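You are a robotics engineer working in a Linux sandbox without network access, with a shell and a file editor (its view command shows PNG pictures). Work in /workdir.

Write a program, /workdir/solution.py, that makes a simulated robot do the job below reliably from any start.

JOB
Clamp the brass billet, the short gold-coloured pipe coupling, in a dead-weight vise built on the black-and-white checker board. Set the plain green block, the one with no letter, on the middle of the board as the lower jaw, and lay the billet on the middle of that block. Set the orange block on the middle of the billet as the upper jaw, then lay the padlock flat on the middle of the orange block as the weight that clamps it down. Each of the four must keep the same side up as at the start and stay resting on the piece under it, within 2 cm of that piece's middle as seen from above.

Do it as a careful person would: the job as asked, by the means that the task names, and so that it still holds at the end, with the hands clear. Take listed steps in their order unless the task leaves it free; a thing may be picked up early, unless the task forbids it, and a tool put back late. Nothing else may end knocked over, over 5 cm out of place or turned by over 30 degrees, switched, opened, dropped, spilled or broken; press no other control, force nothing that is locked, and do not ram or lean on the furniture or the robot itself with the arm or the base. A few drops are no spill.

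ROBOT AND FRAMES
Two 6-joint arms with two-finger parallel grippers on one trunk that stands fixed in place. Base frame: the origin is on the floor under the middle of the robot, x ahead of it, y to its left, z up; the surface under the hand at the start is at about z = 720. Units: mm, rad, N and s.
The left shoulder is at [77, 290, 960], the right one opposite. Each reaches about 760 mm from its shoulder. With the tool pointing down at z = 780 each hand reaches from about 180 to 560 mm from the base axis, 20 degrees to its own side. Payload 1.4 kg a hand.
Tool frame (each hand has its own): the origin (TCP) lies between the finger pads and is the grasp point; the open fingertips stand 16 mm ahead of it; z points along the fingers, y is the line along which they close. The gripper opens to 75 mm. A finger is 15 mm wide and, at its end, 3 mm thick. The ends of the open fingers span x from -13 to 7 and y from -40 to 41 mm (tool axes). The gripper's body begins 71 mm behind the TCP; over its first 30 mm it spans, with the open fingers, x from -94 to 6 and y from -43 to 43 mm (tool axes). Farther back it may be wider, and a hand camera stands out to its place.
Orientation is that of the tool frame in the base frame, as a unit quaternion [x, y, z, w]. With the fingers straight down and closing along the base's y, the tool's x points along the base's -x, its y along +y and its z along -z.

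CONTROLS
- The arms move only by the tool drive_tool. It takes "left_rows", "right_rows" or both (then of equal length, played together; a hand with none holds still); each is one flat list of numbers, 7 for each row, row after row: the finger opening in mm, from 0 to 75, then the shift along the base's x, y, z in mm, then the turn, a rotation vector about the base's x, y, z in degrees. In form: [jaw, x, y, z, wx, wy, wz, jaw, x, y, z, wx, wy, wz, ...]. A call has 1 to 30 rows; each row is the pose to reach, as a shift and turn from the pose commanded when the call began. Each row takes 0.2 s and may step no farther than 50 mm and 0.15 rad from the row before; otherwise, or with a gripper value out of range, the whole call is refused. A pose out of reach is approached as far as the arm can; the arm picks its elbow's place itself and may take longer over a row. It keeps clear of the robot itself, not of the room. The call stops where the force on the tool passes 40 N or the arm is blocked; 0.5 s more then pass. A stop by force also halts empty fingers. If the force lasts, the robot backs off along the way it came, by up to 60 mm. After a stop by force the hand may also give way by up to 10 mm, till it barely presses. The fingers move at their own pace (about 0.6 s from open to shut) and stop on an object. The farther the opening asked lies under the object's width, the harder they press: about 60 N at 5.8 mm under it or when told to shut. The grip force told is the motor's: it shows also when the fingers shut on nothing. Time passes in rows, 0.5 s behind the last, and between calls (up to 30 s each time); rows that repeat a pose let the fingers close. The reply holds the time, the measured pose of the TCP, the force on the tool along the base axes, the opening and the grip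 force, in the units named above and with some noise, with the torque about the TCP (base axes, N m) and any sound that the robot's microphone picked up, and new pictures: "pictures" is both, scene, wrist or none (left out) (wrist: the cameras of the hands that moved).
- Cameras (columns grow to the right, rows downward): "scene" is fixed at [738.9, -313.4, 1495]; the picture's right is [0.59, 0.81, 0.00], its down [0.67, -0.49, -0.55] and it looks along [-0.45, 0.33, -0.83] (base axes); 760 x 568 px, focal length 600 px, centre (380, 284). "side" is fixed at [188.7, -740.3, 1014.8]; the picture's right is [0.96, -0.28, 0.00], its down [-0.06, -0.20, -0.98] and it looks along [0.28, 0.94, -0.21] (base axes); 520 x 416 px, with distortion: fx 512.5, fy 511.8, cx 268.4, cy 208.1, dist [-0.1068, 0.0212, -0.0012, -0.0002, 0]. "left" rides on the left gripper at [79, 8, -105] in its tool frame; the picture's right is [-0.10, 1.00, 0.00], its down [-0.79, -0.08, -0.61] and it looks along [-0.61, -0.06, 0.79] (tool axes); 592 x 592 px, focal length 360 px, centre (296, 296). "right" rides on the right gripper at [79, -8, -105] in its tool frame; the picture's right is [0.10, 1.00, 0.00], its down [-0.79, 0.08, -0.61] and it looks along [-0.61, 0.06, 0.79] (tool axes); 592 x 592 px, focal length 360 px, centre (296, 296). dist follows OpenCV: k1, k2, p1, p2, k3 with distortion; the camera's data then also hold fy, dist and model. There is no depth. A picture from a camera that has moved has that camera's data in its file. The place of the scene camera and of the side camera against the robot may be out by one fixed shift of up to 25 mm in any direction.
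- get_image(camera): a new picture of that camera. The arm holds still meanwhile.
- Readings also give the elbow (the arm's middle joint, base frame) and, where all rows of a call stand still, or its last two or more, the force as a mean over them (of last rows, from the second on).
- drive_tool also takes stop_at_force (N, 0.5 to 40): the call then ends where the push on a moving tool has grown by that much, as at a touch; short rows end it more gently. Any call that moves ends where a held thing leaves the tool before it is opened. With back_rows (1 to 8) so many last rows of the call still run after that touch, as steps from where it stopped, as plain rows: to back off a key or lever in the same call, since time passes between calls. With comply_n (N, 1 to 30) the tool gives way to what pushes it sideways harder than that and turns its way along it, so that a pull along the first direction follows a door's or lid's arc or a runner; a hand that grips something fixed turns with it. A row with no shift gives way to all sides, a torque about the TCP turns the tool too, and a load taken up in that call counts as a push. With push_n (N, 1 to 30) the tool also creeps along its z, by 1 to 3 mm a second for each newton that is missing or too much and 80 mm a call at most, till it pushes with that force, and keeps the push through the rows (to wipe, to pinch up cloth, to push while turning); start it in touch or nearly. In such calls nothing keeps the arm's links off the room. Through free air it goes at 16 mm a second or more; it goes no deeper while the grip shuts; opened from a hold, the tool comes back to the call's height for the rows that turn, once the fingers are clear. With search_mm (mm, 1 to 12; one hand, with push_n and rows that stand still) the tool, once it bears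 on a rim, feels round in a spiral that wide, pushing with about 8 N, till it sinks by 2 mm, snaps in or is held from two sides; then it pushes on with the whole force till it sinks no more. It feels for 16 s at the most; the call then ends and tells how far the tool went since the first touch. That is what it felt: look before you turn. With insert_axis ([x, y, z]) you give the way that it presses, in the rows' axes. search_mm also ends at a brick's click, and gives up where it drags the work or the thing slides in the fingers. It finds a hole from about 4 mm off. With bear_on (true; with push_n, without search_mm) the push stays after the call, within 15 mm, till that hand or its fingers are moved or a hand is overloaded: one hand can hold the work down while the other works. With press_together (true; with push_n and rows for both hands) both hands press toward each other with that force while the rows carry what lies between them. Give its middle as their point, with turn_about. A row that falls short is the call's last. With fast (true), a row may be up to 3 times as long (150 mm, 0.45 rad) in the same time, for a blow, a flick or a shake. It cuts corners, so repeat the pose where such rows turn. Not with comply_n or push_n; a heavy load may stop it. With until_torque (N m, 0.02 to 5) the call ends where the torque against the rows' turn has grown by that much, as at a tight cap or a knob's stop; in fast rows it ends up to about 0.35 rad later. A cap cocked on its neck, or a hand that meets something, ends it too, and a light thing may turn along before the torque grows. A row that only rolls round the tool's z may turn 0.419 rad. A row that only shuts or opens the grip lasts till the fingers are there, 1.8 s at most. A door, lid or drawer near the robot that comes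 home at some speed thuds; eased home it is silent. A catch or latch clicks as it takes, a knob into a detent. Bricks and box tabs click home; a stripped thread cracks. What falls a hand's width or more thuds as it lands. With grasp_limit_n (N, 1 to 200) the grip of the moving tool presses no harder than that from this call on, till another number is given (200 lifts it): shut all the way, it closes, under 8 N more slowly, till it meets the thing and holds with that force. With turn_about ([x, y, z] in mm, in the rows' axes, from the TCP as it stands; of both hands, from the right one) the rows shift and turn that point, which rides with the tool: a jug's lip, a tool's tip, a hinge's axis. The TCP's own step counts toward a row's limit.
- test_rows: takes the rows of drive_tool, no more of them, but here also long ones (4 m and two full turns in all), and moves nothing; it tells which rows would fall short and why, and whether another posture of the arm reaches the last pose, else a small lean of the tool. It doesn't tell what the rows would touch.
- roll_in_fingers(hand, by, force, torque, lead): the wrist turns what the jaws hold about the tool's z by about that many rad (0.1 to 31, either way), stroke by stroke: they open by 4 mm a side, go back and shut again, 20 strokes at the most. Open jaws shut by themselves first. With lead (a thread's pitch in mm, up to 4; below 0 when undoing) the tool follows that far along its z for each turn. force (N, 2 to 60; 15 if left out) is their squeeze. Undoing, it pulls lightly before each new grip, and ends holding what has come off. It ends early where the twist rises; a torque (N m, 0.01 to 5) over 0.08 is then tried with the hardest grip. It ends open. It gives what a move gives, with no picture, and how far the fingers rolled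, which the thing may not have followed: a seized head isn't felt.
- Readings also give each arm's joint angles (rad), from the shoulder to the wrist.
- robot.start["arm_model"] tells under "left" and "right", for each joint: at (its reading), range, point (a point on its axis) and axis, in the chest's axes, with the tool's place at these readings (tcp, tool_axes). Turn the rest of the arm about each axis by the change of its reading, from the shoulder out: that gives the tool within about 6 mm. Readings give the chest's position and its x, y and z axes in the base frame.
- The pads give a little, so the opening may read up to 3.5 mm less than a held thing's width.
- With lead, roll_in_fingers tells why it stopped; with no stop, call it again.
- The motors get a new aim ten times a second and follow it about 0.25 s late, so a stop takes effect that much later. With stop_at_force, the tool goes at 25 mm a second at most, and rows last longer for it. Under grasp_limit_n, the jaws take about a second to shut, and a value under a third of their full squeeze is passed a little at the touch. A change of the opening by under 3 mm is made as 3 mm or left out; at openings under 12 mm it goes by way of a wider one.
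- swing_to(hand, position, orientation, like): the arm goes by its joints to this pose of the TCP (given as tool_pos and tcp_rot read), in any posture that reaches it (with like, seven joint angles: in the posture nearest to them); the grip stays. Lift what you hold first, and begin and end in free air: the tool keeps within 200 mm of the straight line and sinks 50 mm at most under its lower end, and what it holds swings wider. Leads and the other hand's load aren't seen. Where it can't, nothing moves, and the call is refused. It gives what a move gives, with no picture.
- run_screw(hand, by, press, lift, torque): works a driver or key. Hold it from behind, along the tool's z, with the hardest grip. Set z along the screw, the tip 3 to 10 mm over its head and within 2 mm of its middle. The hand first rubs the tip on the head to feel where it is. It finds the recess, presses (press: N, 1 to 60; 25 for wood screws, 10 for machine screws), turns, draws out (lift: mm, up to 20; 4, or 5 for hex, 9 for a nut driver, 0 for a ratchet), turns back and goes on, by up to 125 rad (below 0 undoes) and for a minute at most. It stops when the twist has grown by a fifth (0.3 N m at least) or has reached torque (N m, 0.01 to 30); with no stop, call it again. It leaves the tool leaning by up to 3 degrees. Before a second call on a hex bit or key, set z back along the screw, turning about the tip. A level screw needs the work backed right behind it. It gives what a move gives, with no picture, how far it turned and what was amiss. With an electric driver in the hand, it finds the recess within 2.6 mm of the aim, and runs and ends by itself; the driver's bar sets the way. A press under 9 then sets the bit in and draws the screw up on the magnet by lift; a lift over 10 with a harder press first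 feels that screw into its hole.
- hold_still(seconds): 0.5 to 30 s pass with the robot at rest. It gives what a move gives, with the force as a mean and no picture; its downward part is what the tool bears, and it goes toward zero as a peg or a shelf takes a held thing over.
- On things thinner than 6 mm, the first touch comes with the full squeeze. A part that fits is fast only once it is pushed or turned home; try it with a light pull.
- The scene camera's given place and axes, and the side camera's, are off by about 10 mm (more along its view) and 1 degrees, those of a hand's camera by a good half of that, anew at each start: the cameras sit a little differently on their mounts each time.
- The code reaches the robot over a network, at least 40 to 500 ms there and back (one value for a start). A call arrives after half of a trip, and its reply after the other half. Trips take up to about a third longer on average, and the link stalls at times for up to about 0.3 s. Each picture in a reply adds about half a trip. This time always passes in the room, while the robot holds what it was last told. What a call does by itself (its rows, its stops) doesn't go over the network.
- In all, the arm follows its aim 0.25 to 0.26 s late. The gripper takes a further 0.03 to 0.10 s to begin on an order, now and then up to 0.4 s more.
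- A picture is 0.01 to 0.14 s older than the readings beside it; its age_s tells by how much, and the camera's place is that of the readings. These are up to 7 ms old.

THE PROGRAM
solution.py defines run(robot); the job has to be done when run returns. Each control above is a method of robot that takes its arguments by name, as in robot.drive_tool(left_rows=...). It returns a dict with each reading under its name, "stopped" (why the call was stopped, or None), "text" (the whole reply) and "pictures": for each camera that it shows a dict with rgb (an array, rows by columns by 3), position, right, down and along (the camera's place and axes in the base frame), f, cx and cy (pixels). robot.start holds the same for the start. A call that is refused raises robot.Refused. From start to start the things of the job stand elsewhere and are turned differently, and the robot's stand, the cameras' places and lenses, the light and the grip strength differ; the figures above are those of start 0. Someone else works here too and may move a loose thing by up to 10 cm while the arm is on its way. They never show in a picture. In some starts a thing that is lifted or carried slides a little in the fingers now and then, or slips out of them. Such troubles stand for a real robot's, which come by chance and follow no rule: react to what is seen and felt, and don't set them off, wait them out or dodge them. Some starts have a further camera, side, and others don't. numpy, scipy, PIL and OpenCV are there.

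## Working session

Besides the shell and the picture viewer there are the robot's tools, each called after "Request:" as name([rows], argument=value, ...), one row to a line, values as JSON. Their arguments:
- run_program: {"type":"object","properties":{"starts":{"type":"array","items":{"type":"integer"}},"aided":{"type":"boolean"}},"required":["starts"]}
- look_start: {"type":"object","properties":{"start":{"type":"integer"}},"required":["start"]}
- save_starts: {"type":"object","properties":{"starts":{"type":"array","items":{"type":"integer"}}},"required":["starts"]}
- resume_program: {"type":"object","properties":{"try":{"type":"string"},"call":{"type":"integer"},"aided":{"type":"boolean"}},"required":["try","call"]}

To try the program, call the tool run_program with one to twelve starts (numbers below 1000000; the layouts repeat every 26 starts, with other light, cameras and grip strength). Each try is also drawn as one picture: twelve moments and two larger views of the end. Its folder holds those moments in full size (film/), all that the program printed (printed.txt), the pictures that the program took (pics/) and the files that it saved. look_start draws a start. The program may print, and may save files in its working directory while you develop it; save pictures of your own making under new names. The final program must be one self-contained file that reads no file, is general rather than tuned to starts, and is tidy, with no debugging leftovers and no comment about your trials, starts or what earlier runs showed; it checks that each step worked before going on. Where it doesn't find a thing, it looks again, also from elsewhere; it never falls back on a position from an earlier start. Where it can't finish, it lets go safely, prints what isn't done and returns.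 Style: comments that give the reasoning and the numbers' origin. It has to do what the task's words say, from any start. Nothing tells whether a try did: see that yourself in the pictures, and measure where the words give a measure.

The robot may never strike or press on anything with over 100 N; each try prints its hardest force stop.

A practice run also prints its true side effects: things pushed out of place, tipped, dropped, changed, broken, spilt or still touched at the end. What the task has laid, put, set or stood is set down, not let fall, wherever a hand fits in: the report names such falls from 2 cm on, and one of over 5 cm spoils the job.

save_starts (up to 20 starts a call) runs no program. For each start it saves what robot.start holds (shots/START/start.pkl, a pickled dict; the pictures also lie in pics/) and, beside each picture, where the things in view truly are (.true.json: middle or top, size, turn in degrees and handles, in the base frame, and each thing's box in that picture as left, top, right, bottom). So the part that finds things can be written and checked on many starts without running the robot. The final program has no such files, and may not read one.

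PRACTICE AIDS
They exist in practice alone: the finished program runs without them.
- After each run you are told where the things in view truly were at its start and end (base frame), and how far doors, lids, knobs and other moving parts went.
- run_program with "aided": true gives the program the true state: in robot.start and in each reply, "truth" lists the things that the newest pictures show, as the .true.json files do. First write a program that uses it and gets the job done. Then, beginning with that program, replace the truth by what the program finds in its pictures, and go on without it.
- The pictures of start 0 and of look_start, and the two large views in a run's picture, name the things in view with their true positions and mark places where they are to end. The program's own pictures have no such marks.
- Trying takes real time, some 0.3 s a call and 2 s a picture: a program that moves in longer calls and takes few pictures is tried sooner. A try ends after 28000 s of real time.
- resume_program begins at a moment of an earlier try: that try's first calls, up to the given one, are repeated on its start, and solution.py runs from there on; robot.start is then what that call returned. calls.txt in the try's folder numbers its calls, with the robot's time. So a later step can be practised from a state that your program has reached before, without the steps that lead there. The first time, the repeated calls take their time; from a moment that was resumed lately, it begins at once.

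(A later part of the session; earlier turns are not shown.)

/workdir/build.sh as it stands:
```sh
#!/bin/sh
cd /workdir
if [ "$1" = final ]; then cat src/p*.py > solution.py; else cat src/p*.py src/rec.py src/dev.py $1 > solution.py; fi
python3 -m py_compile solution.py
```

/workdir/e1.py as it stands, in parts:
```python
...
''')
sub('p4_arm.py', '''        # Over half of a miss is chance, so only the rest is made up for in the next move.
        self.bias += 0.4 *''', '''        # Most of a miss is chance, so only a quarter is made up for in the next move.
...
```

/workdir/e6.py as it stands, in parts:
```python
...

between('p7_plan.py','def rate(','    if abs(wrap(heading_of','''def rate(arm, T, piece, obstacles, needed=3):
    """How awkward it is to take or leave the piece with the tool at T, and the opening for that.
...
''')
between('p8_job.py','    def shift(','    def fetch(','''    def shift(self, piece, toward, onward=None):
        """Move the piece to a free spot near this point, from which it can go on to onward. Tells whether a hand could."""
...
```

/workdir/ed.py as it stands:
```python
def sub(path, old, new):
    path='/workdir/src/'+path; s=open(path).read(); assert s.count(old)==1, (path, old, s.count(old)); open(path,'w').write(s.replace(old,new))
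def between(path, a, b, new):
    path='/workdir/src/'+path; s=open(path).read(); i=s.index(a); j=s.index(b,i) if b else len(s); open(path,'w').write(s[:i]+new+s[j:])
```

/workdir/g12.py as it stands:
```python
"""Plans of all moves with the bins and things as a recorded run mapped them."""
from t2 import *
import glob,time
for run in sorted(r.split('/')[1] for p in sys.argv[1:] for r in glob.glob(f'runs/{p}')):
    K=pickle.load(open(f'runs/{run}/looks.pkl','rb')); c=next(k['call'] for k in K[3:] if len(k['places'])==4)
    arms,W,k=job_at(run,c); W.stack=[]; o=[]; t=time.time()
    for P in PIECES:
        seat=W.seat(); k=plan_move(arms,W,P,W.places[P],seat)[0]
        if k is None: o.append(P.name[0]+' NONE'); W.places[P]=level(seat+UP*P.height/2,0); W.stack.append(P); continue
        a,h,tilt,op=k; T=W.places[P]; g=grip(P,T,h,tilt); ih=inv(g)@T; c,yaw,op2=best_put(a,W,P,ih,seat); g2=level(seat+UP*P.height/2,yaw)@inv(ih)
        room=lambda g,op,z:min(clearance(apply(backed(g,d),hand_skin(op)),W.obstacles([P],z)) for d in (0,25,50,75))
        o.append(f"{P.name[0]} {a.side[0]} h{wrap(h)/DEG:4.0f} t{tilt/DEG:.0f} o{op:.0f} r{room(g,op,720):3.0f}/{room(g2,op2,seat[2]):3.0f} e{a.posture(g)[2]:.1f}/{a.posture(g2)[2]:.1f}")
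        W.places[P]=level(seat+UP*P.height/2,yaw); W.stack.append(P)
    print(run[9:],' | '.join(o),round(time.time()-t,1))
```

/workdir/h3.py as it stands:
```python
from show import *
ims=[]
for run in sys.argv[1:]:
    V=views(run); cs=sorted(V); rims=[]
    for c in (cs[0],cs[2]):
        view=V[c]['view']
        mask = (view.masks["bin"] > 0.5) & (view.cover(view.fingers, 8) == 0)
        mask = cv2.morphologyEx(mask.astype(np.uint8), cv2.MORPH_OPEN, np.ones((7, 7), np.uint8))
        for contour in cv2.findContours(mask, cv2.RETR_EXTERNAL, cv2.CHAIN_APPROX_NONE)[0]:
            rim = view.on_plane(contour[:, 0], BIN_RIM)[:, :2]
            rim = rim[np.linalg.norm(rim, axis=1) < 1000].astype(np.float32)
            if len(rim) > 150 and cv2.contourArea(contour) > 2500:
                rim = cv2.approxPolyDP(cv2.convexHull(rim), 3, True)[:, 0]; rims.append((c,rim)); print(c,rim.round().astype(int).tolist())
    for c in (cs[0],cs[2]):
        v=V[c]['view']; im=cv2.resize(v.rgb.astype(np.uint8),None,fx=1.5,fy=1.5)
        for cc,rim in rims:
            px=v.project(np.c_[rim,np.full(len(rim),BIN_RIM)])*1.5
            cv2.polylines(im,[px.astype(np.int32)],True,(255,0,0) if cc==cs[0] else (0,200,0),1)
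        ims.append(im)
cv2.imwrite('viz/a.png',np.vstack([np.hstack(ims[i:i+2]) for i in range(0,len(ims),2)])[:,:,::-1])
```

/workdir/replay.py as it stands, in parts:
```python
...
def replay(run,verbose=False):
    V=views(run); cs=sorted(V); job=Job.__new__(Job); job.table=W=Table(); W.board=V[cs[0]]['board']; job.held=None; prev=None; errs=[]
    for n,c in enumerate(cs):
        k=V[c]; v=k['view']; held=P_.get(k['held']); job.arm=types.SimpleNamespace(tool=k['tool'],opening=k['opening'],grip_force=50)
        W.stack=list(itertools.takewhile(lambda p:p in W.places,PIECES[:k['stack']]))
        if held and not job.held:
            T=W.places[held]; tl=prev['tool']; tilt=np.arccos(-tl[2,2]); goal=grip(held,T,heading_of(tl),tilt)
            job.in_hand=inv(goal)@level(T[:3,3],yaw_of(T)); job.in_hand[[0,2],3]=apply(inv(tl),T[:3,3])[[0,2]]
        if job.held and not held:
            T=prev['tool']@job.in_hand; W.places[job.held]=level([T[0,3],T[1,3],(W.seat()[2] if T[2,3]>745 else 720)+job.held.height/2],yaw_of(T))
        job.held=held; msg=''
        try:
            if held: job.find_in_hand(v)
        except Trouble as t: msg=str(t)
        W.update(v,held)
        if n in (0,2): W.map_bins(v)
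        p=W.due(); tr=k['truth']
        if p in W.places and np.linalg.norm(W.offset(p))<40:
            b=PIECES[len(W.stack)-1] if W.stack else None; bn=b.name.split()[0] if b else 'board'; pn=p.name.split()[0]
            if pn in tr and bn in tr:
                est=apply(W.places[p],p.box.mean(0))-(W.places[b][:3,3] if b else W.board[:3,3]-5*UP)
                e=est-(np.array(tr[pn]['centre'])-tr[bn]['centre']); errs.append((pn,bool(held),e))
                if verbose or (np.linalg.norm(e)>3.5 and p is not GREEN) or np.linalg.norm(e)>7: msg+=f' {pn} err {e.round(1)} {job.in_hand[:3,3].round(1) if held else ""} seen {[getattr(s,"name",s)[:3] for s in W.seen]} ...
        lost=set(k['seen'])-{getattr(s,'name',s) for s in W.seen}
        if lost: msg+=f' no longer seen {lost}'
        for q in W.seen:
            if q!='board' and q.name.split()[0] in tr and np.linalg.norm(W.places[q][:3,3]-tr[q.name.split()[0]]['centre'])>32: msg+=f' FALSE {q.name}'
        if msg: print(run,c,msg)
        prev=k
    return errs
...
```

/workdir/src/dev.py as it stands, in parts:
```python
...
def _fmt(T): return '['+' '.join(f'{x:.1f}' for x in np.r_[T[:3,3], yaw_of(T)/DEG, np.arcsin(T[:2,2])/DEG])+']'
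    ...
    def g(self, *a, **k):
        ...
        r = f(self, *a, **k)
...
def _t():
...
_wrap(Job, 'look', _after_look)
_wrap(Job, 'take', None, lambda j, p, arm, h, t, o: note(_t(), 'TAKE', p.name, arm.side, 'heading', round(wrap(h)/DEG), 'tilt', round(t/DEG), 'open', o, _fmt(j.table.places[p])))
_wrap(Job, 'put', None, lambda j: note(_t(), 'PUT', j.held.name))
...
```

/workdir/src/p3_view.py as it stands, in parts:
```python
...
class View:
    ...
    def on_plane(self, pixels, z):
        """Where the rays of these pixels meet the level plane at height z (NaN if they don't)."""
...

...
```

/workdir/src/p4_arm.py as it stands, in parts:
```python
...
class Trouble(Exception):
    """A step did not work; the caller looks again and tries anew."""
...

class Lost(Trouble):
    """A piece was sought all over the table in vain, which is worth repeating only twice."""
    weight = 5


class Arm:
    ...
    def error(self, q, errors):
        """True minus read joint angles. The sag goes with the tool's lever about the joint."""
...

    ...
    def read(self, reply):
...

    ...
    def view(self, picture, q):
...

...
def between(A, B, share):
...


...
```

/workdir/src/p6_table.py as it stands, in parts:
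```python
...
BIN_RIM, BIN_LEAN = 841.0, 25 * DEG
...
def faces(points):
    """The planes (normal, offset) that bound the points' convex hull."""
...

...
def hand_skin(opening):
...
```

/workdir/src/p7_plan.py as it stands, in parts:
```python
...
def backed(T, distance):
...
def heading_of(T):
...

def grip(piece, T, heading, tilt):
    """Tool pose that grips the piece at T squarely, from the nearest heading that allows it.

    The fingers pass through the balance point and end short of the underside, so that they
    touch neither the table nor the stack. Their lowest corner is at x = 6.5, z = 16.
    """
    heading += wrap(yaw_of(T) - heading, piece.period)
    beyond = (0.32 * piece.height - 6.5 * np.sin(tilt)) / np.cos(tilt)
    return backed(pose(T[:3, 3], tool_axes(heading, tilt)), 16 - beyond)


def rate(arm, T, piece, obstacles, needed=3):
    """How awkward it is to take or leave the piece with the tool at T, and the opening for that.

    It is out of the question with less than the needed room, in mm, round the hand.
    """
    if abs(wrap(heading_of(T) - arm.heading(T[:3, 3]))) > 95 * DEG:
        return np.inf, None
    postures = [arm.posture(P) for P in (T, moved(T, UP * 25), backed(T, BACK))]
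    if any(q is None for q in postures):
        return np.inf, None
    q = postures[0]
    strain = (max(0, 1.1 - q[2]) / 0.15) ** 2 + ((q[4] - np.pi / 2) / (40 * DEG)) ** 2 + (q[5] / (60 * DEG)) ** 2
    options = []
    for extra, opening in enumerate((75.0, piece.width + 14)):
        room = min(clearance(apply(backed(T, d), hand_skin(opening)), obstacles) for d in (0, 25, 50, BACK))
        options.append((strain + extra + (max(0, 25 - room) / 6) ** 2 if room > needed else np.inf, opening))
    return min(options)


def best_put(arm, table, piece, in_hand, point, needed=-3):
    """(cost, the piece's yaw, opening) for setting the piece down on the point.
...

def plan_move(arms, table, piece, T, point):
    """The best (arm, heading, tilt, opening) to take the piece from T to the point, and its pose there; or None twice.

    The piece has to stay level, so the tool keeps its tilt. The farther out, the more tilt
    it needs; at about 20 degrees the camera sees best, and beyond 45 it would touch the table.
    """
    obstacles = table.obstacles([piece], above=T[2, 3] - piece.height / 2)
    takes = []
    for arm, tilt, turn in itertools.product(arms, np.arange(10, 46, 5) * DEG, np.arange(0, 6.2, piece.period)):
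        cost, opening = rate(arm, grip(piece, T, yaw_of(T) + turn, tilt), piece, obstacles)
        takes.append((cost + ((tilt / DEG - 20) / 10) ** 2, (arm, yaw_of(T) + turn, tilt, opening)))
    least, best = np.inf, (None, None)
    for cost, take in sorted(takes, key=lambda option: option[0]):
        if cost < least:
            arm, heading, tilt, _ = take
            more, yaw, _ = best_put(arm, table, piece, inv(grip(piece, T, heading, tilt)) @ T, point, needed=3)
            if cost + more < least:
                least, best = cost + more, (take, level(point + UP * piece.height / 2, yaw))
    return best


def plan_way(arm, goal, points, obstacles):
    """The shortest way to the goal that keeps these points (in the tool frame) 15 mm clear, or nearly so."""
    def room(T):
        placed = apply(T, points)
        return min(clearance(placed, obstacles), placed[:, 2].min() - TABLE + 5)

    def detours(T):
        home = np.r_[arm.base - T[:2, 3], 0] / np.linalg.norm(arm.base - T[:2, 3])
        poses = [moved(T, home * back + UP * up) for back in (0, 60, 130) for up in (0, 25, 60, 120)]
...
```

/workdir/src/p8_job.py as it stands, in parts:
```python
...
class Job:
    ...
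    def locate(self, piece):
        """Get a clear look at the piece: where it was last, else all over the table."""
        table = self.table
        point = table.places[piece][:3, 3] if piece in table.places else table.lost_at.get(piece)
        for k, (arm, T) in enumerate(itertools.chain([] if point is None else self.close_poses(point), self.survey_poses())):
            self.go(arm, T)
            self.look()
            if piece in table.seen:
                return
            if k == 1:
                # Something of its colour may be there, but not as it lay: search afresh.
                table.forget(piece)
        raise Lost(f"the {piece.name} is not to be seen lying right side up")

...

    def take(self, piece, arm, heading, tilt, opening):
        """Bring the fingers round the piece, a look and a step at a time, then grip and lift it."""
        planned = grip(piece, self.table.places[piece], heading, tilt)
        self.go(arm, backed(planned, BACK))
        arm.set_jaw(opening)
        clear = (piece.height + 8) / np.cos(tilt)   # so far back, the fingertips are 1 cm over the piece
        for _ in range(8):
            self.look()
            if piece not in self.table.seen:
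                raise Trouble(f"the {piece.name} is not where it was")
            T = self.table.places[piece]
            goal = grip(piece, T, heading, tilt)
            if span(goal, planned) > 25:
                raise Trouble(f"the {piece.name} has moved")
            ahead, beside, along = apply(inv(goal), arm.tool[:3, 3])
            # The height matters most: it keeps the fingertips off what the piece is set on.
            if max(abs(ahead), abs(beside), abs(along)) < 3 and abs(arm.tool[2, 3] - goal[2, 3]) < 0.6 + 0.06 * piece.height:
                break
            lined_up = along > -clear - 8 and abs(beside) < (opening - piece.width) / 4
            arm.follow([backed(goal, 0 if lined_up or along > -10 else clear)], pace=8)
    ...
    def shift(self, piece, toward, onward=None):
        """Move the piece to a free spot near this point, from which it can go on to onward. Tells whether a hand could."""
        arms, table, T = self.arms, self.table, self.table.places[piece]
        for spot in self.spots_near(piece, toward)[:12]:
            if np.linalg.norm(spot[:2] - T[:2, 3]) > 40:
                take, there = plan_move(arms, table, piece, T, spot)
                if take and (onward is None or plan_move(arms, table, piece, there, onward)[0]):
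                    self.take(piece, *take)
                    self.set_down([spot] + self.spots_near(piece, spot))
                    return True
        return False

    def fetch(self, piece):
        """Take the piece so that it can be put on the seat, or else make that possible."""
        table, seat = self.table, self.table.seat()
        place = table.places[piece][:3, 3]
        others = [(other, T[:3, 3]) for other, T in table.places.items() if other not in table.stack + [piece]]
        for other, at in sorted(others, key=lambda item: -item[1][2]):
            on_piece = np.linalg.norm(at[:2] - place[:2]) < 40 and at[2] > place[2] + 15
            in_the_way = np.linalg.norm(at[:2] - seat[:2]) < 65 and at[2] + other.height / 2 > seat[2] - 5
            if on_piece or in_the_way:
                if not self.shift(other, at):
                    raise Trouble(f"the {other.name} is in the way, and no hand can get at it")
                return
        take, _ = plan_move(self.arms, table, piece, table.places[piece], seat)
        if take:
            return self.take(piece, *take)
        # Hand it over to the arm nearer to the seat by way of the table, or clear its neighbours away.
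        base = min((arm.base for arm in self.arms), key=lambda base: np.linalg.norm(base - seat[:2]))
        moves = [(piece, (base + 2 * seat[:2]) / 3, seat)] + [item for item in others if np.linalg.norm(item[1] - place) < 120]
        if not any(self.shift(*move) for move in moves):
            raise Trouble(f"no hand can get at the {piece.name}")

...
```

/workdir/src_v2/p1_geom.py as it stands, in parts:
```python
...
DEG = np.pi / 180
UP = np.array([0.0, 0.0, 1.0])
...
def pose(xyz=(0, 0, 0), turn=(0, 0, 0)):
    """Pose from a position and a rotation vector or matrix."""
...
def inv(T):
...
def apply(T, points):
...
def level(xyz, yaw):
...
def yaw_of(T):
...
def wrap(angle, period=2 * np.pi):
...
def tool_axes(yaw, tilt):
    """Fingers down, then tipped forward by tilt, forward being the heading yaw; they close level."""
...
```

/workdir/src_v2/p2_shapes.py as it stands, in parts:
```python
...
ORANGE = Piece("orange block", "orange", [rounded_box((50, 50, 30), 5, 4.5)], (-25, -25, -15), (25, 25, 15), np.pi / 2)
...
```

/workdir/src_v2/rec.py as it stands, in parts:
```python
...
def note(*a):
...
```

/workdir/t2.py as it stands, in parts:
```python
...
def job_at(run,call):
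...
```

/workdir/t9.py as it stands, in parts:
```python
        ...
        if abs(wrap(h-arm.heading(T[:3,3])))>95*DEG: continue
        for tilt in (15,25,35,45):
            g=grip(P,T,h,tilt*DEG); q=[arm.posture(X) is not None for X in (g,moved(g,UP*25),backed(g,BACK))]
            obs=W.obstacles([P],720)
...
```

```bash
cd /workdir && cat > e8.py <<'EOF'
from ed import *
between('p7_plan.py','def grip(','def rate(','''class Grip:
    """How the fingers take a piece: squarely, from about this heading, tipped by tilt, and short of its middle by so much."""

    def __init__(self, piece, heading, tilt, short):
        self.piece, self.heading, self.tilt, self.short = piece, heading, tilt, short

    def tool_at(self, T):
        """The tool's pose for the piece at T.

        The fingers end short of the underside, so that they touch neither the table nor
        the stack. Their lowest corner is at x = 6.5, z = 16.
        """
        heading = self.heading + wrap(yaw_of(T) - self.heading, self.piece.period)
        point = apply(level(T[:3, 3], heading), [-self.short, 0, 0])
        beyond = (0.32 * self.piece.height - 6.5 * np.sin(self.tilt)) / np.cos(self.tilt)
        return backed(pose(point, tool_axes(heading, self.tilt)), 16 - beyond)


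''')
between('p7_plan.py','def plan_move(','def plan_way(','''def plan_move(arms, table, piece, T, point):
    """The best (arm, grip, opening) to take the piece from T to the point, and its pose there; or None twice.

    The piece has to stay level, so the tool keeps its tilt. The farther out, the more tilt
    it needs; at about 20 degrees the camera sees best, and beyond 45 it would touch the table.
    A grip through the balance point is best, but one short of it keeps the hand off a bin's rim.
    """
    obstacles = table.obstacles([piece], above=T[2, 3] - piece.height / 2)
    takes = []
    for arm, tilt, turn, short in itertools.product(arms, np.arange(10, 46, 5) * DEG, np.arange(0, 6.2, piece.period),
                                                    (0, -piece.box[:, 0].min() / 2)):
        grip = Grip(piece, yaw_of(T) + turn, tilt, short)
        cost, opening = rate(arm, grip.tool_at(T), piece, obstacles)
        takes.append((cost + ((tilt / DEG - 20) / 10) ** 2 + 5 * (short > 0), (arm, grip, opening)))
    least, best = np.inf, (None, None)
    for cost, (arm, grip, opening) in sorted(takes, key=lambda option: option[0]):
        if cost < least:
            more, yaw, _ = best_put(arm, table, piece, inv(grip.tool_at(T)) @ T, point, needed=3)
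            if cost + more < least:
                least, best = cost + more, ((arm, grip, opening), level(point + UP * piece.height / 2, yaw))
    return best


''')
sub('p8_job.py','''    def take(self, piece, arm, heading, tilt, opening):''','''    def take(self, arm, grip, opening):''')
sub('p8_job.py','''        planned = grip(piece, self.table.places[piece], heading, tilt)
''','''        piece = grip.piece
        planned = grip.tool_at(self.table.places[piece])
''')
sub('p8_job.py','(piece.height + 8) / np.cos(tilt)','(piece.height + 8) / np.cos(grip.tilt)')
sub('p8_job.py','goal = grip(piece, T, heading, tilt)','goal = grip.tool_at(T)')
sub('p8_job.py','''                    self.take(piece, *take)''','''                    self.take(*take)''')
sub('p8_job.py','''return self.take(piece, *take)''','''return self.take(*take)''')
sub('p8_job.py','''            raise Trouble(f"no hand can get at the {piece.name}")''','''            self.locate(piece)   # from near, it may turn out to lie better than it seemed
            raise Impasse(f"no hand can get at the {piece.name}")''')
sub('p8_job.py','''raise Trouble(f"the {other.name} is in the way''','''raise Impasse(f"the {other.name} is in the way''')
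sub('p8_job.py','raise Lost(','raise Impasse(')
sub('p4_arm.py','''class Lost(Trouble):
    """A piece was sought all over the table in vain, which is worth repeating only twice."""''','''class Impasse(Trouble):
    """Every way has been tried in vain, which is worth repeating only twice."""''')
sub('dev.py','''lambda j, p, arm, h, t, o: note(_t(), 'TAKE', p.name, arm.side, 'heading', round(wrap(h)/DEG), 'tilt', round(t/DEG), 'open', o, _fmt(j.table.places[p])))''',
'''lambda j, arm, g, o: note(_t(), 'TAKE', g.piece.name, arm.side, 'heading', round(wrap(g.heading)/DEG), 'tilt', round(g.tilt/DEG), 'short', g.short, 'open', o, _fmt(j.table.places[g.piece])))''')
EOF
python3 e8.py && ./build.sh && python3 - <<'EOF'
s=open('/workdir/g12.py').read()
s=s.replace("a,h,tilt,op=k; T=W.places[P]; g=grip(P,T,h,tilt)","a,G,op=k; h,tilt=G.heading,G.tilt; T=W.places[P]; g=G.tool_at(T)").replace(" o{op:.0f}"," s{G.short:.0f} o{op:.0f}")
open('/workdir/g12.py','w').write(s)
s=open('/workdir/replay.py').read()
s=s.replace("goal=grip(held,T,heading_of(tl),tilt)","goal=Grip(held,heading_of(tl),tilt,0).tool_at(T)")
open('/workdir/replay.py','w').write(s)
EOF
python3 g12.py '013_*' '012_start13' '012_start17' 011_start23 011_start9 011_start5 012_start3
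```

```text
23 g r h   2 t20 s0 o75 r 30/ 41 e1.5/1.2 | b r h   2 t20 s0 o66 r  8/ 43 e2.2/1.2 | o r h  19 t25 s0 o75 r 25/ 43 e1.1/1.3 | p r h   2 t20 s0 o75 r 37/ 47 e2.3/1.1 3.3
5 g r h  89 t20 s0 o75 r 44/ 24 e1.1/1.5 | b r h  -3 t10 s0 o75 r 33/ 24 e1.8/1.2 | o l h   0 t40 s0 o75 r 27/ 45 e1.9/1.1 | p r h   0 t25 s0 o54 r 10/ 31 e2.2/1.6 3.8
9 g r h  10 t15 s0 o75 r 18/ 14 e1.0/1.2 | b r h   2 t25 s0 o75 r 19/ 24 e1.2/1.4 | o r h  12 t30 s0 o75 r 49/ 25 e1.0/1.6 | p r h   1 t20 s0 o75 r 38/ 24 e2.2/1.3 5.2
13 g r h  43 t25 s0 o75 r 61/ 45 e1.3/1.1 | b r h   0 t25 s0 o75 r 36/ 50 e1.7/1.1 | o l h -44 t40 s0 o75 r 17/ 62 e1.4/0.9 | p r h  -1 t25 s0 o75 r 33/ 51 e2.3/1.0 3.9
17 g r h  63 t30 s0 o75 r 30/ 19 e1.0/1.7 | b r h  -2 t25 s0 o75 r 42/ 24 e1.7/1.5 | o l h -14 t40 s0 o75 r  4/ 49 e1.7/1.0 | p r h  -1 t10 s0 o75 r 26/ 23 e2.2/1.0 5.7
3 g r h  57 t25 s0 o75 r 44/ 14 e1.4/1.1 | b r h   1 t25 s0 o75 r 27/ 20 e1.2/1.0 | o r h  71 t40 s0 o75 r 20/ 25 e0.8/1.5 | p r h   1 t25 s0 o75 r 40/ 23 e2.1/1.0 6.7
1 g r h  62 t30 s0 o75 r 29/ 33 e1.0/1.2 | b r h  -0 t30 s0 o75 r 30/ 34 e1.7/1.1 | o l h  28 t45 s0 o64 r  8/ 57 e1.1/1.3 | p r h   0 t30 s0 o75 r 45/ 41 e2.1/1.1 5.5
12 g r h  86 t35 s0 o75 r 38/ 12 e1.6/1.1 | b r h  -0 t30 s0 o75 r 38/ 18 e1.5/1.1 | o l h  11 t45 s0 o75 r 34/ 35 e1.6/0.9 | p r h  -1 t30 s0 o75 r 29/ 25 e2.4/1.0 9.5
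14 g l h -33 t35 s0 o75 r 38/ 25 e2.3/1.1 | b l h   1 t30 s0 o75 r 23/ 46 e2.0/0.9 | o l h -27 t35 s0 o64 r  9/ 47 e1.6/1.0 | p l h   2 t30 s0 o75 r 24/ 48 e1.5/0.8 7.7
18 g r h  46 t20 s0 o64 r 17/ 24 e1.1/1.1 | b r h   1 t20 s0 o75 r 42/ 24 e1.4/1.1 | o l h -28 t45 s0 o75 r 29/ 55 e1.5/1.1 | p r h   1 t25 s0 o75 r 36/ 29 e2.3/1.2 5.1
19 g r h  65 t25 s0 o75 r 45/ 31 e1.0/1.1 | b r h  -2 t25 s0 o75 r 40/ 29 e1.5/1.0 | o l h -10 t45 s12 o75 r 14/ 52 e1.8/1.2 | p r h  -1 t25 s0 o75 r 33/ 32 e2.3/0.9 4.4
20 g r h  24 t20 s0 o75 r 27/ 25 e1.2/1.2 | b r h  -0 t20 s0 o75 r 46/ 25 e1.7/1.1 | o r h  57 t40 s0 o75 r 14/ 31 e0.7/1.7 | p r h  -0 t20 s0 o75 r 45/ 28 e2.3/1.0 3.4
21 g r h 102 t25 s0 o75 r 28/ 19 e1.3/1.6 | b r h   1 t10 s0 o75 r 29/ 24 e1.4/1.1 | o r h  19 t30 s0 o75 r 32/ 23 e1.0/1.7 | p r h  -0 t15 s0 o75 r 28/ 26 e1.9/1.2 4.6
22 g r h  20 t30 s0 o75 r 25/ 26 e1.1/1.0 | b r h  -1 t30 s0 o75 r 28/ 23 e1.1/1.0 | o l h   1 t45 s12 o75 r 68/ 55 e1.7/0.6 | p r h  -1 t30 s0 o75 r 59/ 29 e2.1/0.9 4.8
25 g r h  46 t30 s0 o75 r 38/ 40 e1.7/1.2 | b r h  -2 t30 s0 o75 r 59/ 56 e2.0/1.1 | o l h -27 t45 s0 o75 r 36/ 57 e1.8/1.0 | p r h  -2 t30 s0 o75 r 83/ 67 e2.2/1.1 5.3
7 g l h -28 t35 s0 o75 r 39/ 33 e2.3/1.0 | b l h   0 t35 s0 o75 r 45/ 44 e1.7/1.0 | o l h -29 t45 s0 o75 r 16/ 45 e1.8/1.3 | p r h  -0 t35 s0 o75 r 11/ 63 e2.5/0.9 7.3
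```

```bash
cd /workdir && sed -i 's/g=grip(P,T,h,tilt\*DEG)/g=Grip(P,h,tilt*DEG,0).tool_at(T)/; s/for tilt in (15,25,35,45)/for tilt in (25,30,35,40,45)/' t9.py && python3 t9.py 2 012_start17 013_start1 013_start14
```

```text
012_start17 [555.08 109.35 734.49] [ 508. -132.  797.] 4
 bins [array([ 590, -220]), array([610, 185])] 585
   right 76 45 [20, 7, 104, 27, 73, 32, 24, 71, 283, 318] 18.6 [0. 5.]
   left -14 25 [146, 145, 176, 117, 167, 5, 2, 160, 205, 240] 11.6 [inf  0.]
   left -14 30 [149, 148, 175, 119, 173, 3, 4, 164, 192, 227] 11.2 [inf  0.]
   left -14 35 [151, 150, 176, 122, 178, 3, 2, 169, 180, 215] 11.9 [6.7 5.5]
   left -14 40 [153, 152, 176, 125, 184, 4, 4, 172, 170, 205] 12.0 [0.6 5.5]
   left -14 45 [155, 154, 175, 127, 193, 5, 7, 178, 162, 197] 11.0 [0.  5.5]
013_start1 [617.57 122.71 734.52] [566. -46. 797.] 4
 bins [array([ 655, -205]), array([645, 210])] 645
   left 28 30 [49, 52, 87, 44, 123, -4, 0, 121, 266, 301] inf [inf  0.]
   left 28 35 [49, 48, 83, 32, 115, 2, 3, 115, 256, 291] inf [2.8 5.8]
   left 28 40 [49, 42, 74, 20, 109, 8, 5, 107, 247, 282] 12.7 [0.  5.8]
   left 28 45 [48, 38, 69, 14, 104, 13, 6, 106, 237, 272] 9.9 [0.  5.8]
   left -62 30 [74, 73, 131, 85, 195, -12, -2, 194, 331, 366] inf [inf  0.]
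   left -62 35 [81, 80, 131, 88, 206, -9, -3, 206, 321, 356] inf [2.9 1. ]
   left -62 40 [90, 89, 131, 90, 219, -8, -1, 218, 311, 346] inf [0. 1.]
   left -62 45 [98, 97, 139, 94, 231, -9, 0, 231, 302, 337] inf [0. 1.]
013_start14 [568.53 149.48 734.45] [596.  42. 797.] 4
 bins [array([ 650, -190]), array([640, 225])] 635
   left -27 25 [33, 21, 131, 21, 170, 7, 17, 172, 227, 262] 6.8 [inf  0.]
   left -27 30 [34, 25, 130, 21, 179, 5, 23, 181, 215, 250] 7.8 [4.2 5.8]
   left -27 35 [37, 27, 131, 21, 190, 8, 28, 192, 205, 240] 8.4 [0.1 5.8]
   left -27 40 [42, 32, 131, 20, 202, 5, 34, 205, 196, 231] 7.9 [0.  5.8]
   left -27 45 [43, 35, 130, 20, 217, 7, 39, 219, 186, 221] 7.9 [0.  5.8]
   left 63 25 [25, 15, 69, 24, 114, 10, 19, 110, 295, 330] 15.0 [inf  0.]
   left 63 30 [21, 11, 61, 22, 109, 14, 24, 106, 285, 320] 13.9 [3.9 4.2]
   left 63 35 [17, 6, 56, 21, 99, 19, 30, 101, 275, 310] 18.0 [0.1 4.2]
   left 63 40 [13, 1, 49, 20, 88, 26, 36, 88, 266, 301] inf [0.  4.2]
```

```bash
cd /workdir && python3 h3.py 012_start17 | cut -c1-150; cat > h6.py <<'EOF'
from t2 import *
run='012_start17'; P=ORANGE
K=pickle.load(open(f'runs/{run}/looks.pkl','rb')); c=next(k['call'] for k in K[3:] if len(k['places'])==4)
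arms,W,k=job_at(run,c); T=W.places[P]
for short in (0,12.5):
  g=Grip(P,-14*DEG,40*DEG,short).tool_at(T)
  for b in W.bins[1:3]:
    for d in (0,25,50):
        S=hand_skin(75); pts=apply(backed(g,d),S); D=(pts@b[:,:3].T+b[:,3]); i=D.max(1).argmin(); print(short,d,S[i],pts[i],D[i].max().round(1),b[D[i].argmax()])
EOF
python3 h6.py
```

```text
30 [[901, -430], [972, -222], [711, -209], [665, -211], [664, -215]]
30 [[599, 430], [587, 172], [983, 156], [951, 302], [906, 412], [821, 568]]
35 [[626, 166], [891, 163], [918, 178], [969, 230], [903, 417]]
35 [[567, -405], [590, -428], [818, -572], [904, -414], [952, -298], [972, -223], [878, -214], [575, -206]]
0 0 [-92.   57.5 -65. ] [591.55 159.38 850.26] 4.3 [   0.    0.    1. -846.]
0 25 [-76.85  57.5  -54.85] [571.06 164.61 851.89] 5.9 [   0.    0.    1. -846.]
0 50 [-69.27  48.27 -53.  ] [548.73 160.79 864.75] 19.4 [ -0.91   0.04  -0.42 875.22]
0 0 [-92.    49.81 -65.  ] [589.65 151.93 850.26] 4.3 [   0.    0.    1. -846.]
0 25 [-84.42  48.27 -53.  ] [575.55 153.94 855.34] 11.8 [ -0.61   0.67  -0.42 620.16]
0 50 [-58.71   7.59 -65.  ] [523.35 125.28 867.16] 21.6 [ -0.01  -0.91  -0.42 506.32]
12.5 0 [-92.   57.5 -65. ] [579.44 162.47 850.26] 4.3 [   0.    0.    1. -846.]
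12.5 25 [-84.42  48.27 -53.  ] [563.44 157.03 855.34] 9.9 [ -0.91   0.04  -0.42 875.22]
12.5 50 [-76.85  48.27 -53.  ] [542.24 162.44 869.62] 23.6 [   0.    0.    1. -846.]
12.5 0 [-94.  43. -65.] [577.34 148.04 851.54] 8.3 [ -0.61   0.67  -0.42 620.16]
12.5 25 [-92.   37.5 -53. ] [566.4  145.16 860.21] 14.2 [   0.    0.    1. -846.]
12.5 50 [-64.59   2.53 -65.  ] [514.36 122.36 870.94] 24.9 [   0.    0.    1. -846.]
```

```bash
cd /workdir && cat > e9.py <<'EOF'
from ed import *
between('p6_table.py','''            rim = view.on_plane(contour[:, 0], BIN_RIM)[:, :2]''','''    def obstacles(''','''            rim = view.on_plane(contour[:, 0], BIN_RIM)
            rim = rim[np.linalg.norm(rim[:, :2], axis=1) < 1000]
            if len(rim) > 150 and cv2.contourArea(contour) > 2500:
                corners = cv2.approxPolyDP(cv2.convexHull(rim[:, :2].astype(np.float32)), 3, True)[:, 0]
                ways = np.r_[faces(corners)[:, :2], np.array([[-1, -1], [-1, 1]]) / np.sqrt(2)]
                # The walls, the top, and bevels between them, all 5 mm out for the map's error.
                normals = np.array([UP] + [np.r_[way * np.cos(a), np.sin(a)] for way in ways for a in (-BIN_LEAN, 0, 45 * DEG)])
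                self.bins.append(np.c_[normals, -(rim @ normals.T).max(axis=0) - 5])

''')
EOF
python3 e9.py && ./build.sh && python3 g12.py '013_*' '012_start13' '012_start17' 
```

```text
13 g r h  43 t25 s0 o75 r 61/ 45 e1.3/1.1 | b r h   0 t25 s0 o75 r 36/101 e1.7/1.1 | o l h -44 t40 s0 o75 r 36/132 e1.4/0.9 | p r h  -1 t25 s0 o75 r 33/105 e2.3/1.0 4.2
17 g r h  63 t30 s0 o75 r 30/ 24 e1.0/1.8 | b r h  -2 t20 s0 o75 r 42/ 34 e1.6/1.5 | o l h -14 t40 s0 o64 r 12/ 87 e1.7/1.0 | p r h  -1 t10 s0 o75 r 26/ 51 e2.2/1.0 4.7
1 g r h  62 t30 s0 o75 r 29/ 71 e1.0/1.2 | b r h  -0 t30 s0 o75 r 30/ 89 e1.7/1.1 | o l h  28 t40 s12 o75 r 21/134 e1.1/1.2 | p r h   0 t30 s0 o75 r 45/ 97 e2.1/1.1 6.1
12 g r h  86 t35 s0 o75 r 38/ 20 e1.6/1.1 | b r h  -0 t30 s0 o75 r 38/ 30 e1.5/1.1 | o l h  11 t45 s0 o75 r 50/ 53 e1.6/0.9 | p r h  -1 t30 s0 o75 r 29/ 31 e2.4/1.1 7.8
14 g l h -33 t35 s0 o75 r 38/ 25 e2.3/1.1 | b l h   1 t30 s0 o75 r 23/ 82 e2.0/0.9 | o l h -27 t35 s0 o64 r 19/ 82 e1.6/1.0 | p l h   2 t30 s0 o75 r 24/ 92 e1.5/0.8 8.1
18 g r h  46 t20 s0 o64 r 17/ 28 e1.1/1.1 | b r h   1 t20 s0 o75 r 42/ 39 e1.4/1.1 | o l h -28 t45 s0 o75 r 57/ 96 e1.5/1.1 | p r h   1 t25 s0 o75 r 36/ 64 e2.3/1.2 5.4
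19 g r h  65 t25 s0 o75 r 45/ 54 e1.0/1.1 | b r h  -2 t25 s0 o75 r 40/ 60 e1.5/1.0 | o l h -10 t45 s12 o75 r 16/107 e1.8/1.2 | p r h  -1 t25 s0 o75 r 33/ 67 e2.3/0.9 4.7
20 g r h  24 t20 s0 o75 r 27/ 41 e1.2/1.2 | b r h  -0 t20 s0 o75 r 46/ 44 e1.7/1.1 | o r h  57 t40 s0 o75 r 14/ 66 e0.7/1.7 | p r h  -0 t20 s0 o75 r 45/ 62 e2.3/1.0 3.9
21 g r h 102 t20 s0 o75 r 29/ 29 e1.1/1.5 | b r h   1 t10 s0 o75 r 29/ 25 e1.4/1.1 | o r h  19 t30 s0 o75 r 26/ 51 e1.0/1.7 | p r h  -0 t15 s0 o75 r 28/ 51 e1.9/1.2 3.6
22 g r h  20 t30 s0 o75 r 25/ 39 e1.1/1.0 | b r h  -1 t30 s0 o75 r 28/ 52 e1.1/1.0 | o l h   1 t45 s12 o75 r 74/101 e1.7/0.6 | p r h  -1 t30 s0 o75 r 59/ 68 e2.1/0.9 4.8
25 g r h  46 t30 s0 o75 r 38/ 40 e1.7/1.2 | b r h  -2 t30 s0 o75 r 59/107 e2.0/1.1 | o l h -27 t45 s0 o75 r 39/118 e1.8/1.0 | p r h  -2 t30 s0 o75 r 95/114 e2.2/1.1 5.8
7 g l h -28 t35 s0 o75 r 39/ 33 e2.3/1.0 | b l h   0 t35 s0 o75 r 45/112 e1.7/1.0 | o l h -29 t45 s0 o75 r 18/114 e1.8/1.3 | p r h  -0 t35 s0 o75 r 11/116 e2.5/0.9 8.0
```

Request:
run_program(starts=[45,48,43,27,40,38,46,29,35,39,49,31], aided=true)

```text
start 45: the program ran to its end; ended at 304 s after 120 calls; force stops 0; side effects: none; picture: runs/014_start45/film.png
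truly, at the start (base frame, mm): toy block middle [427.0, 143.0, 740.0], turned 67.0 degrees; checker board middle [586.0, -64.0, 725.0], turned -176.0 degrees; brass coupling middle [460.0, 13.0, 734.0], turned -90.0 degrees; toy block middle [591.0, 174.0, 735.0], turned 172.0 degrees; padlock middle [414.0, -176.0, 727.0], turned -90.0 degrees
truly, at the end (base frame, mm): toy block middle [584.0, -69.0, 750.0], turned 31.0 degrees; checker board middle [586.0, -64.0, 725.0], turned -176.0 degrees; brass coupling middle [583.0, -72.0, 783.0], turned -58.0 degrees; toy block middle [579.0, -70.0, 812.0], turned 152.0 degrees; padlock middle [588.0, -70.0, 835.0], turned -74.0 degrees
The vise stands: green block, billet, orange block, padlock.

start 48: the program ran to its end; ended at 342 s after 147 calls; force stops 0; side effects: none; picture: runs/014_start48/film.png
truly, at the start (base frame, mm): toy block middle [458.0, 117.0, 740.0], turned -160.0 degrees; checker board middle [617.0, -99.0, 725.0], turned 9.0 degrees; brass coupling middle [524.0, 33.0, 734.0], turned -90.0 degrees; toy block middle [589.0, 121.0, 735.0], turned 91.0 degrees; padlock middle [480.0, -196.0, 727.0], turned -90.0 degrees
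truly, at the end (base frame, mm): toy block middle [618.0, -97.0, 750.0], turned -164.0 degrees; checker board middle [617.0, -99.0, 725.0], turned 9.0 degrees; brass coupling middle [616.0, -99.0, 783.0], turned -74.0 degrees; toy block middle [617.0, -99.0, 812.0], turned 106.0 degrees; padlock middle [623.0, -99.0, 835.0], turned -74.0 degrees
The vise stands: green block, billet, orange block, padlock.

start 43: the program ran to its end; ended at 279 s after 131 calls; force stops 0; side effects: none; picture: runs/014_start43/film.png
truly, at the start (base frame, mm): toy block middle [386.0, 181.0, 740.0], turned -25.0 degrees; checker board middle [512.0, -116.0, 725.0], turned -174.0 degrees; brass coupling middle [393.0, 5.0, 734.0], turned -90.0 degrees; toy block middle [549.0, 124.0, 735.0], turned -12.0 degrees; padlock middle [344.0, -133.0, 727.0], turned -90.0 degrees; yo-yo middle [727.0, 325.0, 748.0], turned -89.0 degrees
truly, at the end (base frame, mm): toy block middle [511.0, -119.0, 750.0], turned -57.0 degrees; checker board middle [512.0, -116.0, 725.0], turned -174.0 degrees; brass coupling middle [509.0, -118.0, 783.0], turned -73.0 degrees; toy block middle [504.0, -115.0, 812.0], turned -42.0 degrees; padlock middle [516.0, -114.0, 835.0], turned -73.0 degrees
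The vise stands: green block, billet, orange block, padlock.

start 27: the program ran to its end; ended at 271 s after 126 calls; force stops 0; side effects: none; picture: runs/014_start27/film.png
truly, at the start (base frame, mm): toy block middle [446.0, 127.0, 740.0], turned -117.0 degrees; checker board middle [559.0, -42.0, 725.0], turned 168.0 degrees; brass coupling middle [387.0, 21.0, 734.0], turned -90.0 degrees; toy block middle [608.0, 121.0, 735.0], turned 117.0 degrees; padlock middle [413.0, -82.0, 727.0], turned -90.0 degrees
truly, at the end (base frame, mm): toy block middle [557.0, -47.0, 750.0], turned -150.0 degrees; checker board middle [559.0, -42.0, 725.0], turned 168.0 degrees; brass coupling middle [555.0, -48.0, 783.0], turned -60.0 degrees; toy block middle [552.0, -49.0, 812.0], turned 59.0 degrees; padlock middle [562.0, -44.0, 835.0], turned -60.0 degrees
The vise stands: green block, billet, orange block, padlock.

start 40: the program ran to its end; ended at 360 s after 160 calls; force stops 0; side effects: none; picture: runs/014_start40/film.png
truly, at the start (base frame, mm): toy block middle [422.0, 128.0, 740.0], turned 144.0 degrees; checker board middle [596.0, 26.0, 725.0], turned 2.0 degrees; brass coupling middle [390.0, 25.0, 734.0], turned -90.0 degrees; toy block middle [575.0, 138.0, 735.0], turned -117.0 degrees; padlock middle [400.0, -72.0, 727.0], turned -90.0 degrees
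truly, at the end (base frame, mm): toy block middle [599.0, 27.0, 750.0], turned 133.0 degrees; checker board middle [596.0, 26.0, 725.0], turned 2.0 degrees; brass coupling middle [593.0, 26.0, 783.0], turned -122.0 degrees; toy block middle [592.0, 27.0, 812.0], turned -121.0 degrees; padlock middle [602.0, 17.0, 835.0], turned -121.0 degrees
The vise stands: green block, billet, orange block, padlock.

start 38: the program ran to its end; ended at 288 s after 127 calls; force stops 0; side effects: none; picture: runs/014_start38/film.png
truly, at the start (base frame, mm): toy block middle [389.0, 88.0, 740.0], turned 87.0 degrees; checker board middle [584.0, -89.0, 725.0], turned -101.0 degrees; brass coupling middle [490.0, -20.0, 734.0], turned -90.0 degrees; toy block middle [594.0, 133.0, 735.0], turned -169.0 degrees; padlock middle [419.0, -189.0, 727.0], turned -90.0 degrees
truly, at the end (base frame, mm): toy block middle [582.0, -89.0, 750.0], turned -30.0 degrees; checker board middle [584.0, -89.0, 725.0], turned -101.0 degrees; brass coupling middle [579.0, -90.0, 783.0], turned -105.0 degrees; toy block middle [576.0, -88.0, 812.0], turned 136.0 degrees; padlock middle [585.0, -89.0, 835.0], turned -75.0 degrees
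The vise stands: green block, billet, orange block, padlock.

start 46: the program ran to its end; ended at 628 s after 260 calls; force stops 0; side effects: padlock bin6 on the floor; picture: runs/014_start46/film.png
truly, at the start (base frame, mm): toy block middle [449.0, 51.0, 740.0], turned 114.0 degrees; checker board middle [576.0, -147.0, 725.0], turned 79.0 degrees; brass coupling middle [446.0, -57.0, 734.0], turned -90.0 degrees; toy block middle [605.0, 52.0, 735.0], turned -122.0 degrees; padlock middle [405.0, -289.0, 727.0], turned -90.0 degrees
truly, at the end (base frame, mm): toy block middle [567.0, -149.0, 750.0], turned 106.0 degrees; checker board middle [576.0, -147.0, 725.0], turned 79.0 degrees; brass coupling middle [565.0, -149.0, 784.0], turned -74.0 degrees; toy block middle [566.0, -150.0, 812.0], turned -134.0 degrees; padlock middle [450.0, -8.0, 7.0], turned 74.0 degrees
Not done: padlock (the padlock is not to be seen lying right side up).

start 29: the program ran to its end; ended at 269 s after 131 calls; force stops 0; side effects: none; picture: runs/014_start29/film.png
truly, at the start (base frame, mm): toy block middle [398.0, 74.0, 740.0], turned 56.0 degrees; checker board middle [575.0, -128.0, 725.0], turned 76.0 degrees; brass coupling middle [499.0, -8.0, 734.0], turned -90.0 degrees; toy block middle [548.0, 83.0, 735.0], turned -110.0 degrees; padlock middle [456.0, -210.0, 727.0], turned -90.0 degrees
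truly, at the end (base frame, mm): toy block middle [571.0, -129.0, 750.0], turned 44.0 degrees; checker board middle [575.0, -128.0, 725.0], turned 76.0 degrees; brass coupling middle [566.0, -131.0, 783.0], turned -76.0 degrees; toy block middle [564.0, -132.0, 812.0], turned -166.0 degrees; padlock middle [575.0, -127.0, 835.0], turned -76.0 degrees
The vise stands: green block, billet, orange block, padlock.

start 35: the program ran to its end; ended at 269 s after 128 calls; force stops 0; side effects: none; picture: runs/014_start35/film.png
truly, at the start (base frame, mm): toy block middle [340.0, 122.0, 740.0], turned 98.0 degrees; checker board middle [517.0, -128.0, 725.0], turned 106.0 degrees; brass coupling middle [498.0, -3.0, 734.0], turned -90.0 degrees; toy block middle [415.0, 136.0, 735.0], turned -168.0 degrees; padlock middle [380.0, -183.0, 727.0], turned -90.0 degrees; yo-yo middle [727.0, 325.0, 748.0], turned -89.0 degrees
truly, at the end (base frame, mm): toy block middle [512.0, -129.0, 750.0], turned 134.0 degrees; checker board middle [517.0, -128.0, 725.0], turned 106.0 degrees; brass coupling middle [504.0, -131.0, 783.0], turned -76.0 degrees; toy block middle [501.0, -134.0, 812.0], turned -166.0 degrees; padlock middle [510.0, -129.0, 835.0], turned -76.0 degrees
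The vise stands: green block, billet, orange block, padlock.

start 39: the program ran to its end; ended at 766 s after 293 calls; force stops 0; side effects: padlock bin6 on the floor; picture: runs/014_start39/film.png
truly, at the start (base frame, mm): toy block middle [411.0, 92.0, 740.0], turned 133.0 degrees; checker board middle [567.0, -80.0, 725.0], turned 29.0 degrees; brass coupling middle [451.0, -68.0, 734.0], turned -90.0 degrees; toy block middle [575.0, 55.0, 735.0], turned -45.0 degrees; padlock middle [400.0, -198.0, 727.0], turned -90.0 degrees
truly, at the end (base frame, mm): toy block middle [567.0, -79.0, 750.0], turned 120.0 degrees; checker board middle [567.0, -80.0, 725.0], turned 29.0 degrees; brass coupling middle [560.0, -80.0, 784.0], turned -60.0 degrees; toy block middle [427.0, -209.0, 745.0], turned 154.0 degrees; padlock middle [314.0, -155.0, 7.0], turned -146.0 degrees
Not done: orange block, padlock (the orange block is not where it was).

start 49: the program ran to its end; ended at 634 s after 237 calls; force stops 0; side effects: spare block on the floor; spare block was dropped, not set down; picture: runs/014_start49/film.png
truly, at the start (base frame, mm): toy block middle [369.0, 49.0, 740.0], turned -89.0 degrees; checker board middle [529.0, -84.0, 725.0], turned 121.0 degrees; brass coupling middle [350.0, -131.0, 734.0], turned -90.0 degrees; toy block middle [453.0, 70.0, 735.0], turned 106.0 degrees; padlock middle [379.0, -197.0, 727.0], turned -90.0 degrees
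truly, at the end (base frame, mm): toy block middle [525.0, -87.0, 750.0], turned -62.0 degrees; checker board middle [529.0, -84.0, 725.0], turned 121.0 degrees; brass coupling middle [521.0, -90.0, 784.0], turned -62.0 degrees; toy block middle [-42.0, -344.0, 25.0], turned -43.0 degrees; padlock middle [379.0, -197.0, 727.0], turned -90.0 degrees
Not done: orange block, padlock (the orange block is not to be seen lying right side up).

start 31: the program ran to its end; ended at 268 s after 122 calls; force stops 0; side effects: none; picture: runs/014_start31/film.png
truly, at the start (base frame, mm): toy block middle [381.0, 110.0, 740.0], turned -90.0 degrees; checker board middle [500.0, -116.0, 725.0], turned 13.0 degrees; brass coupling middle [335.0, -21.0, 734.0], turned -90.0 degrees; toy block middle [511.0, 120.0, 735.0], turned -90.0 degrees; padlock middle [442.0, -215.0, 727.0], turned -90.0 degrees
truly, at the end (base frame, mm): toy block middle [497.0, -115.0, 750.0], turned -164.0 degrees; checker board middle [500.0, -116.0, 725.0], turned 13.0 degrees; brass coupling middle [492.0, -113.0, 783.0], turned -74.0 degrees; toy block middle [492.0, -111.0, 812.0], turned -135.0 degrees; padlock middle [496.0, -109.0, 835.0], turned -60.0 degrees
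The vise stands: green block, billet, orange block, padlock.
```

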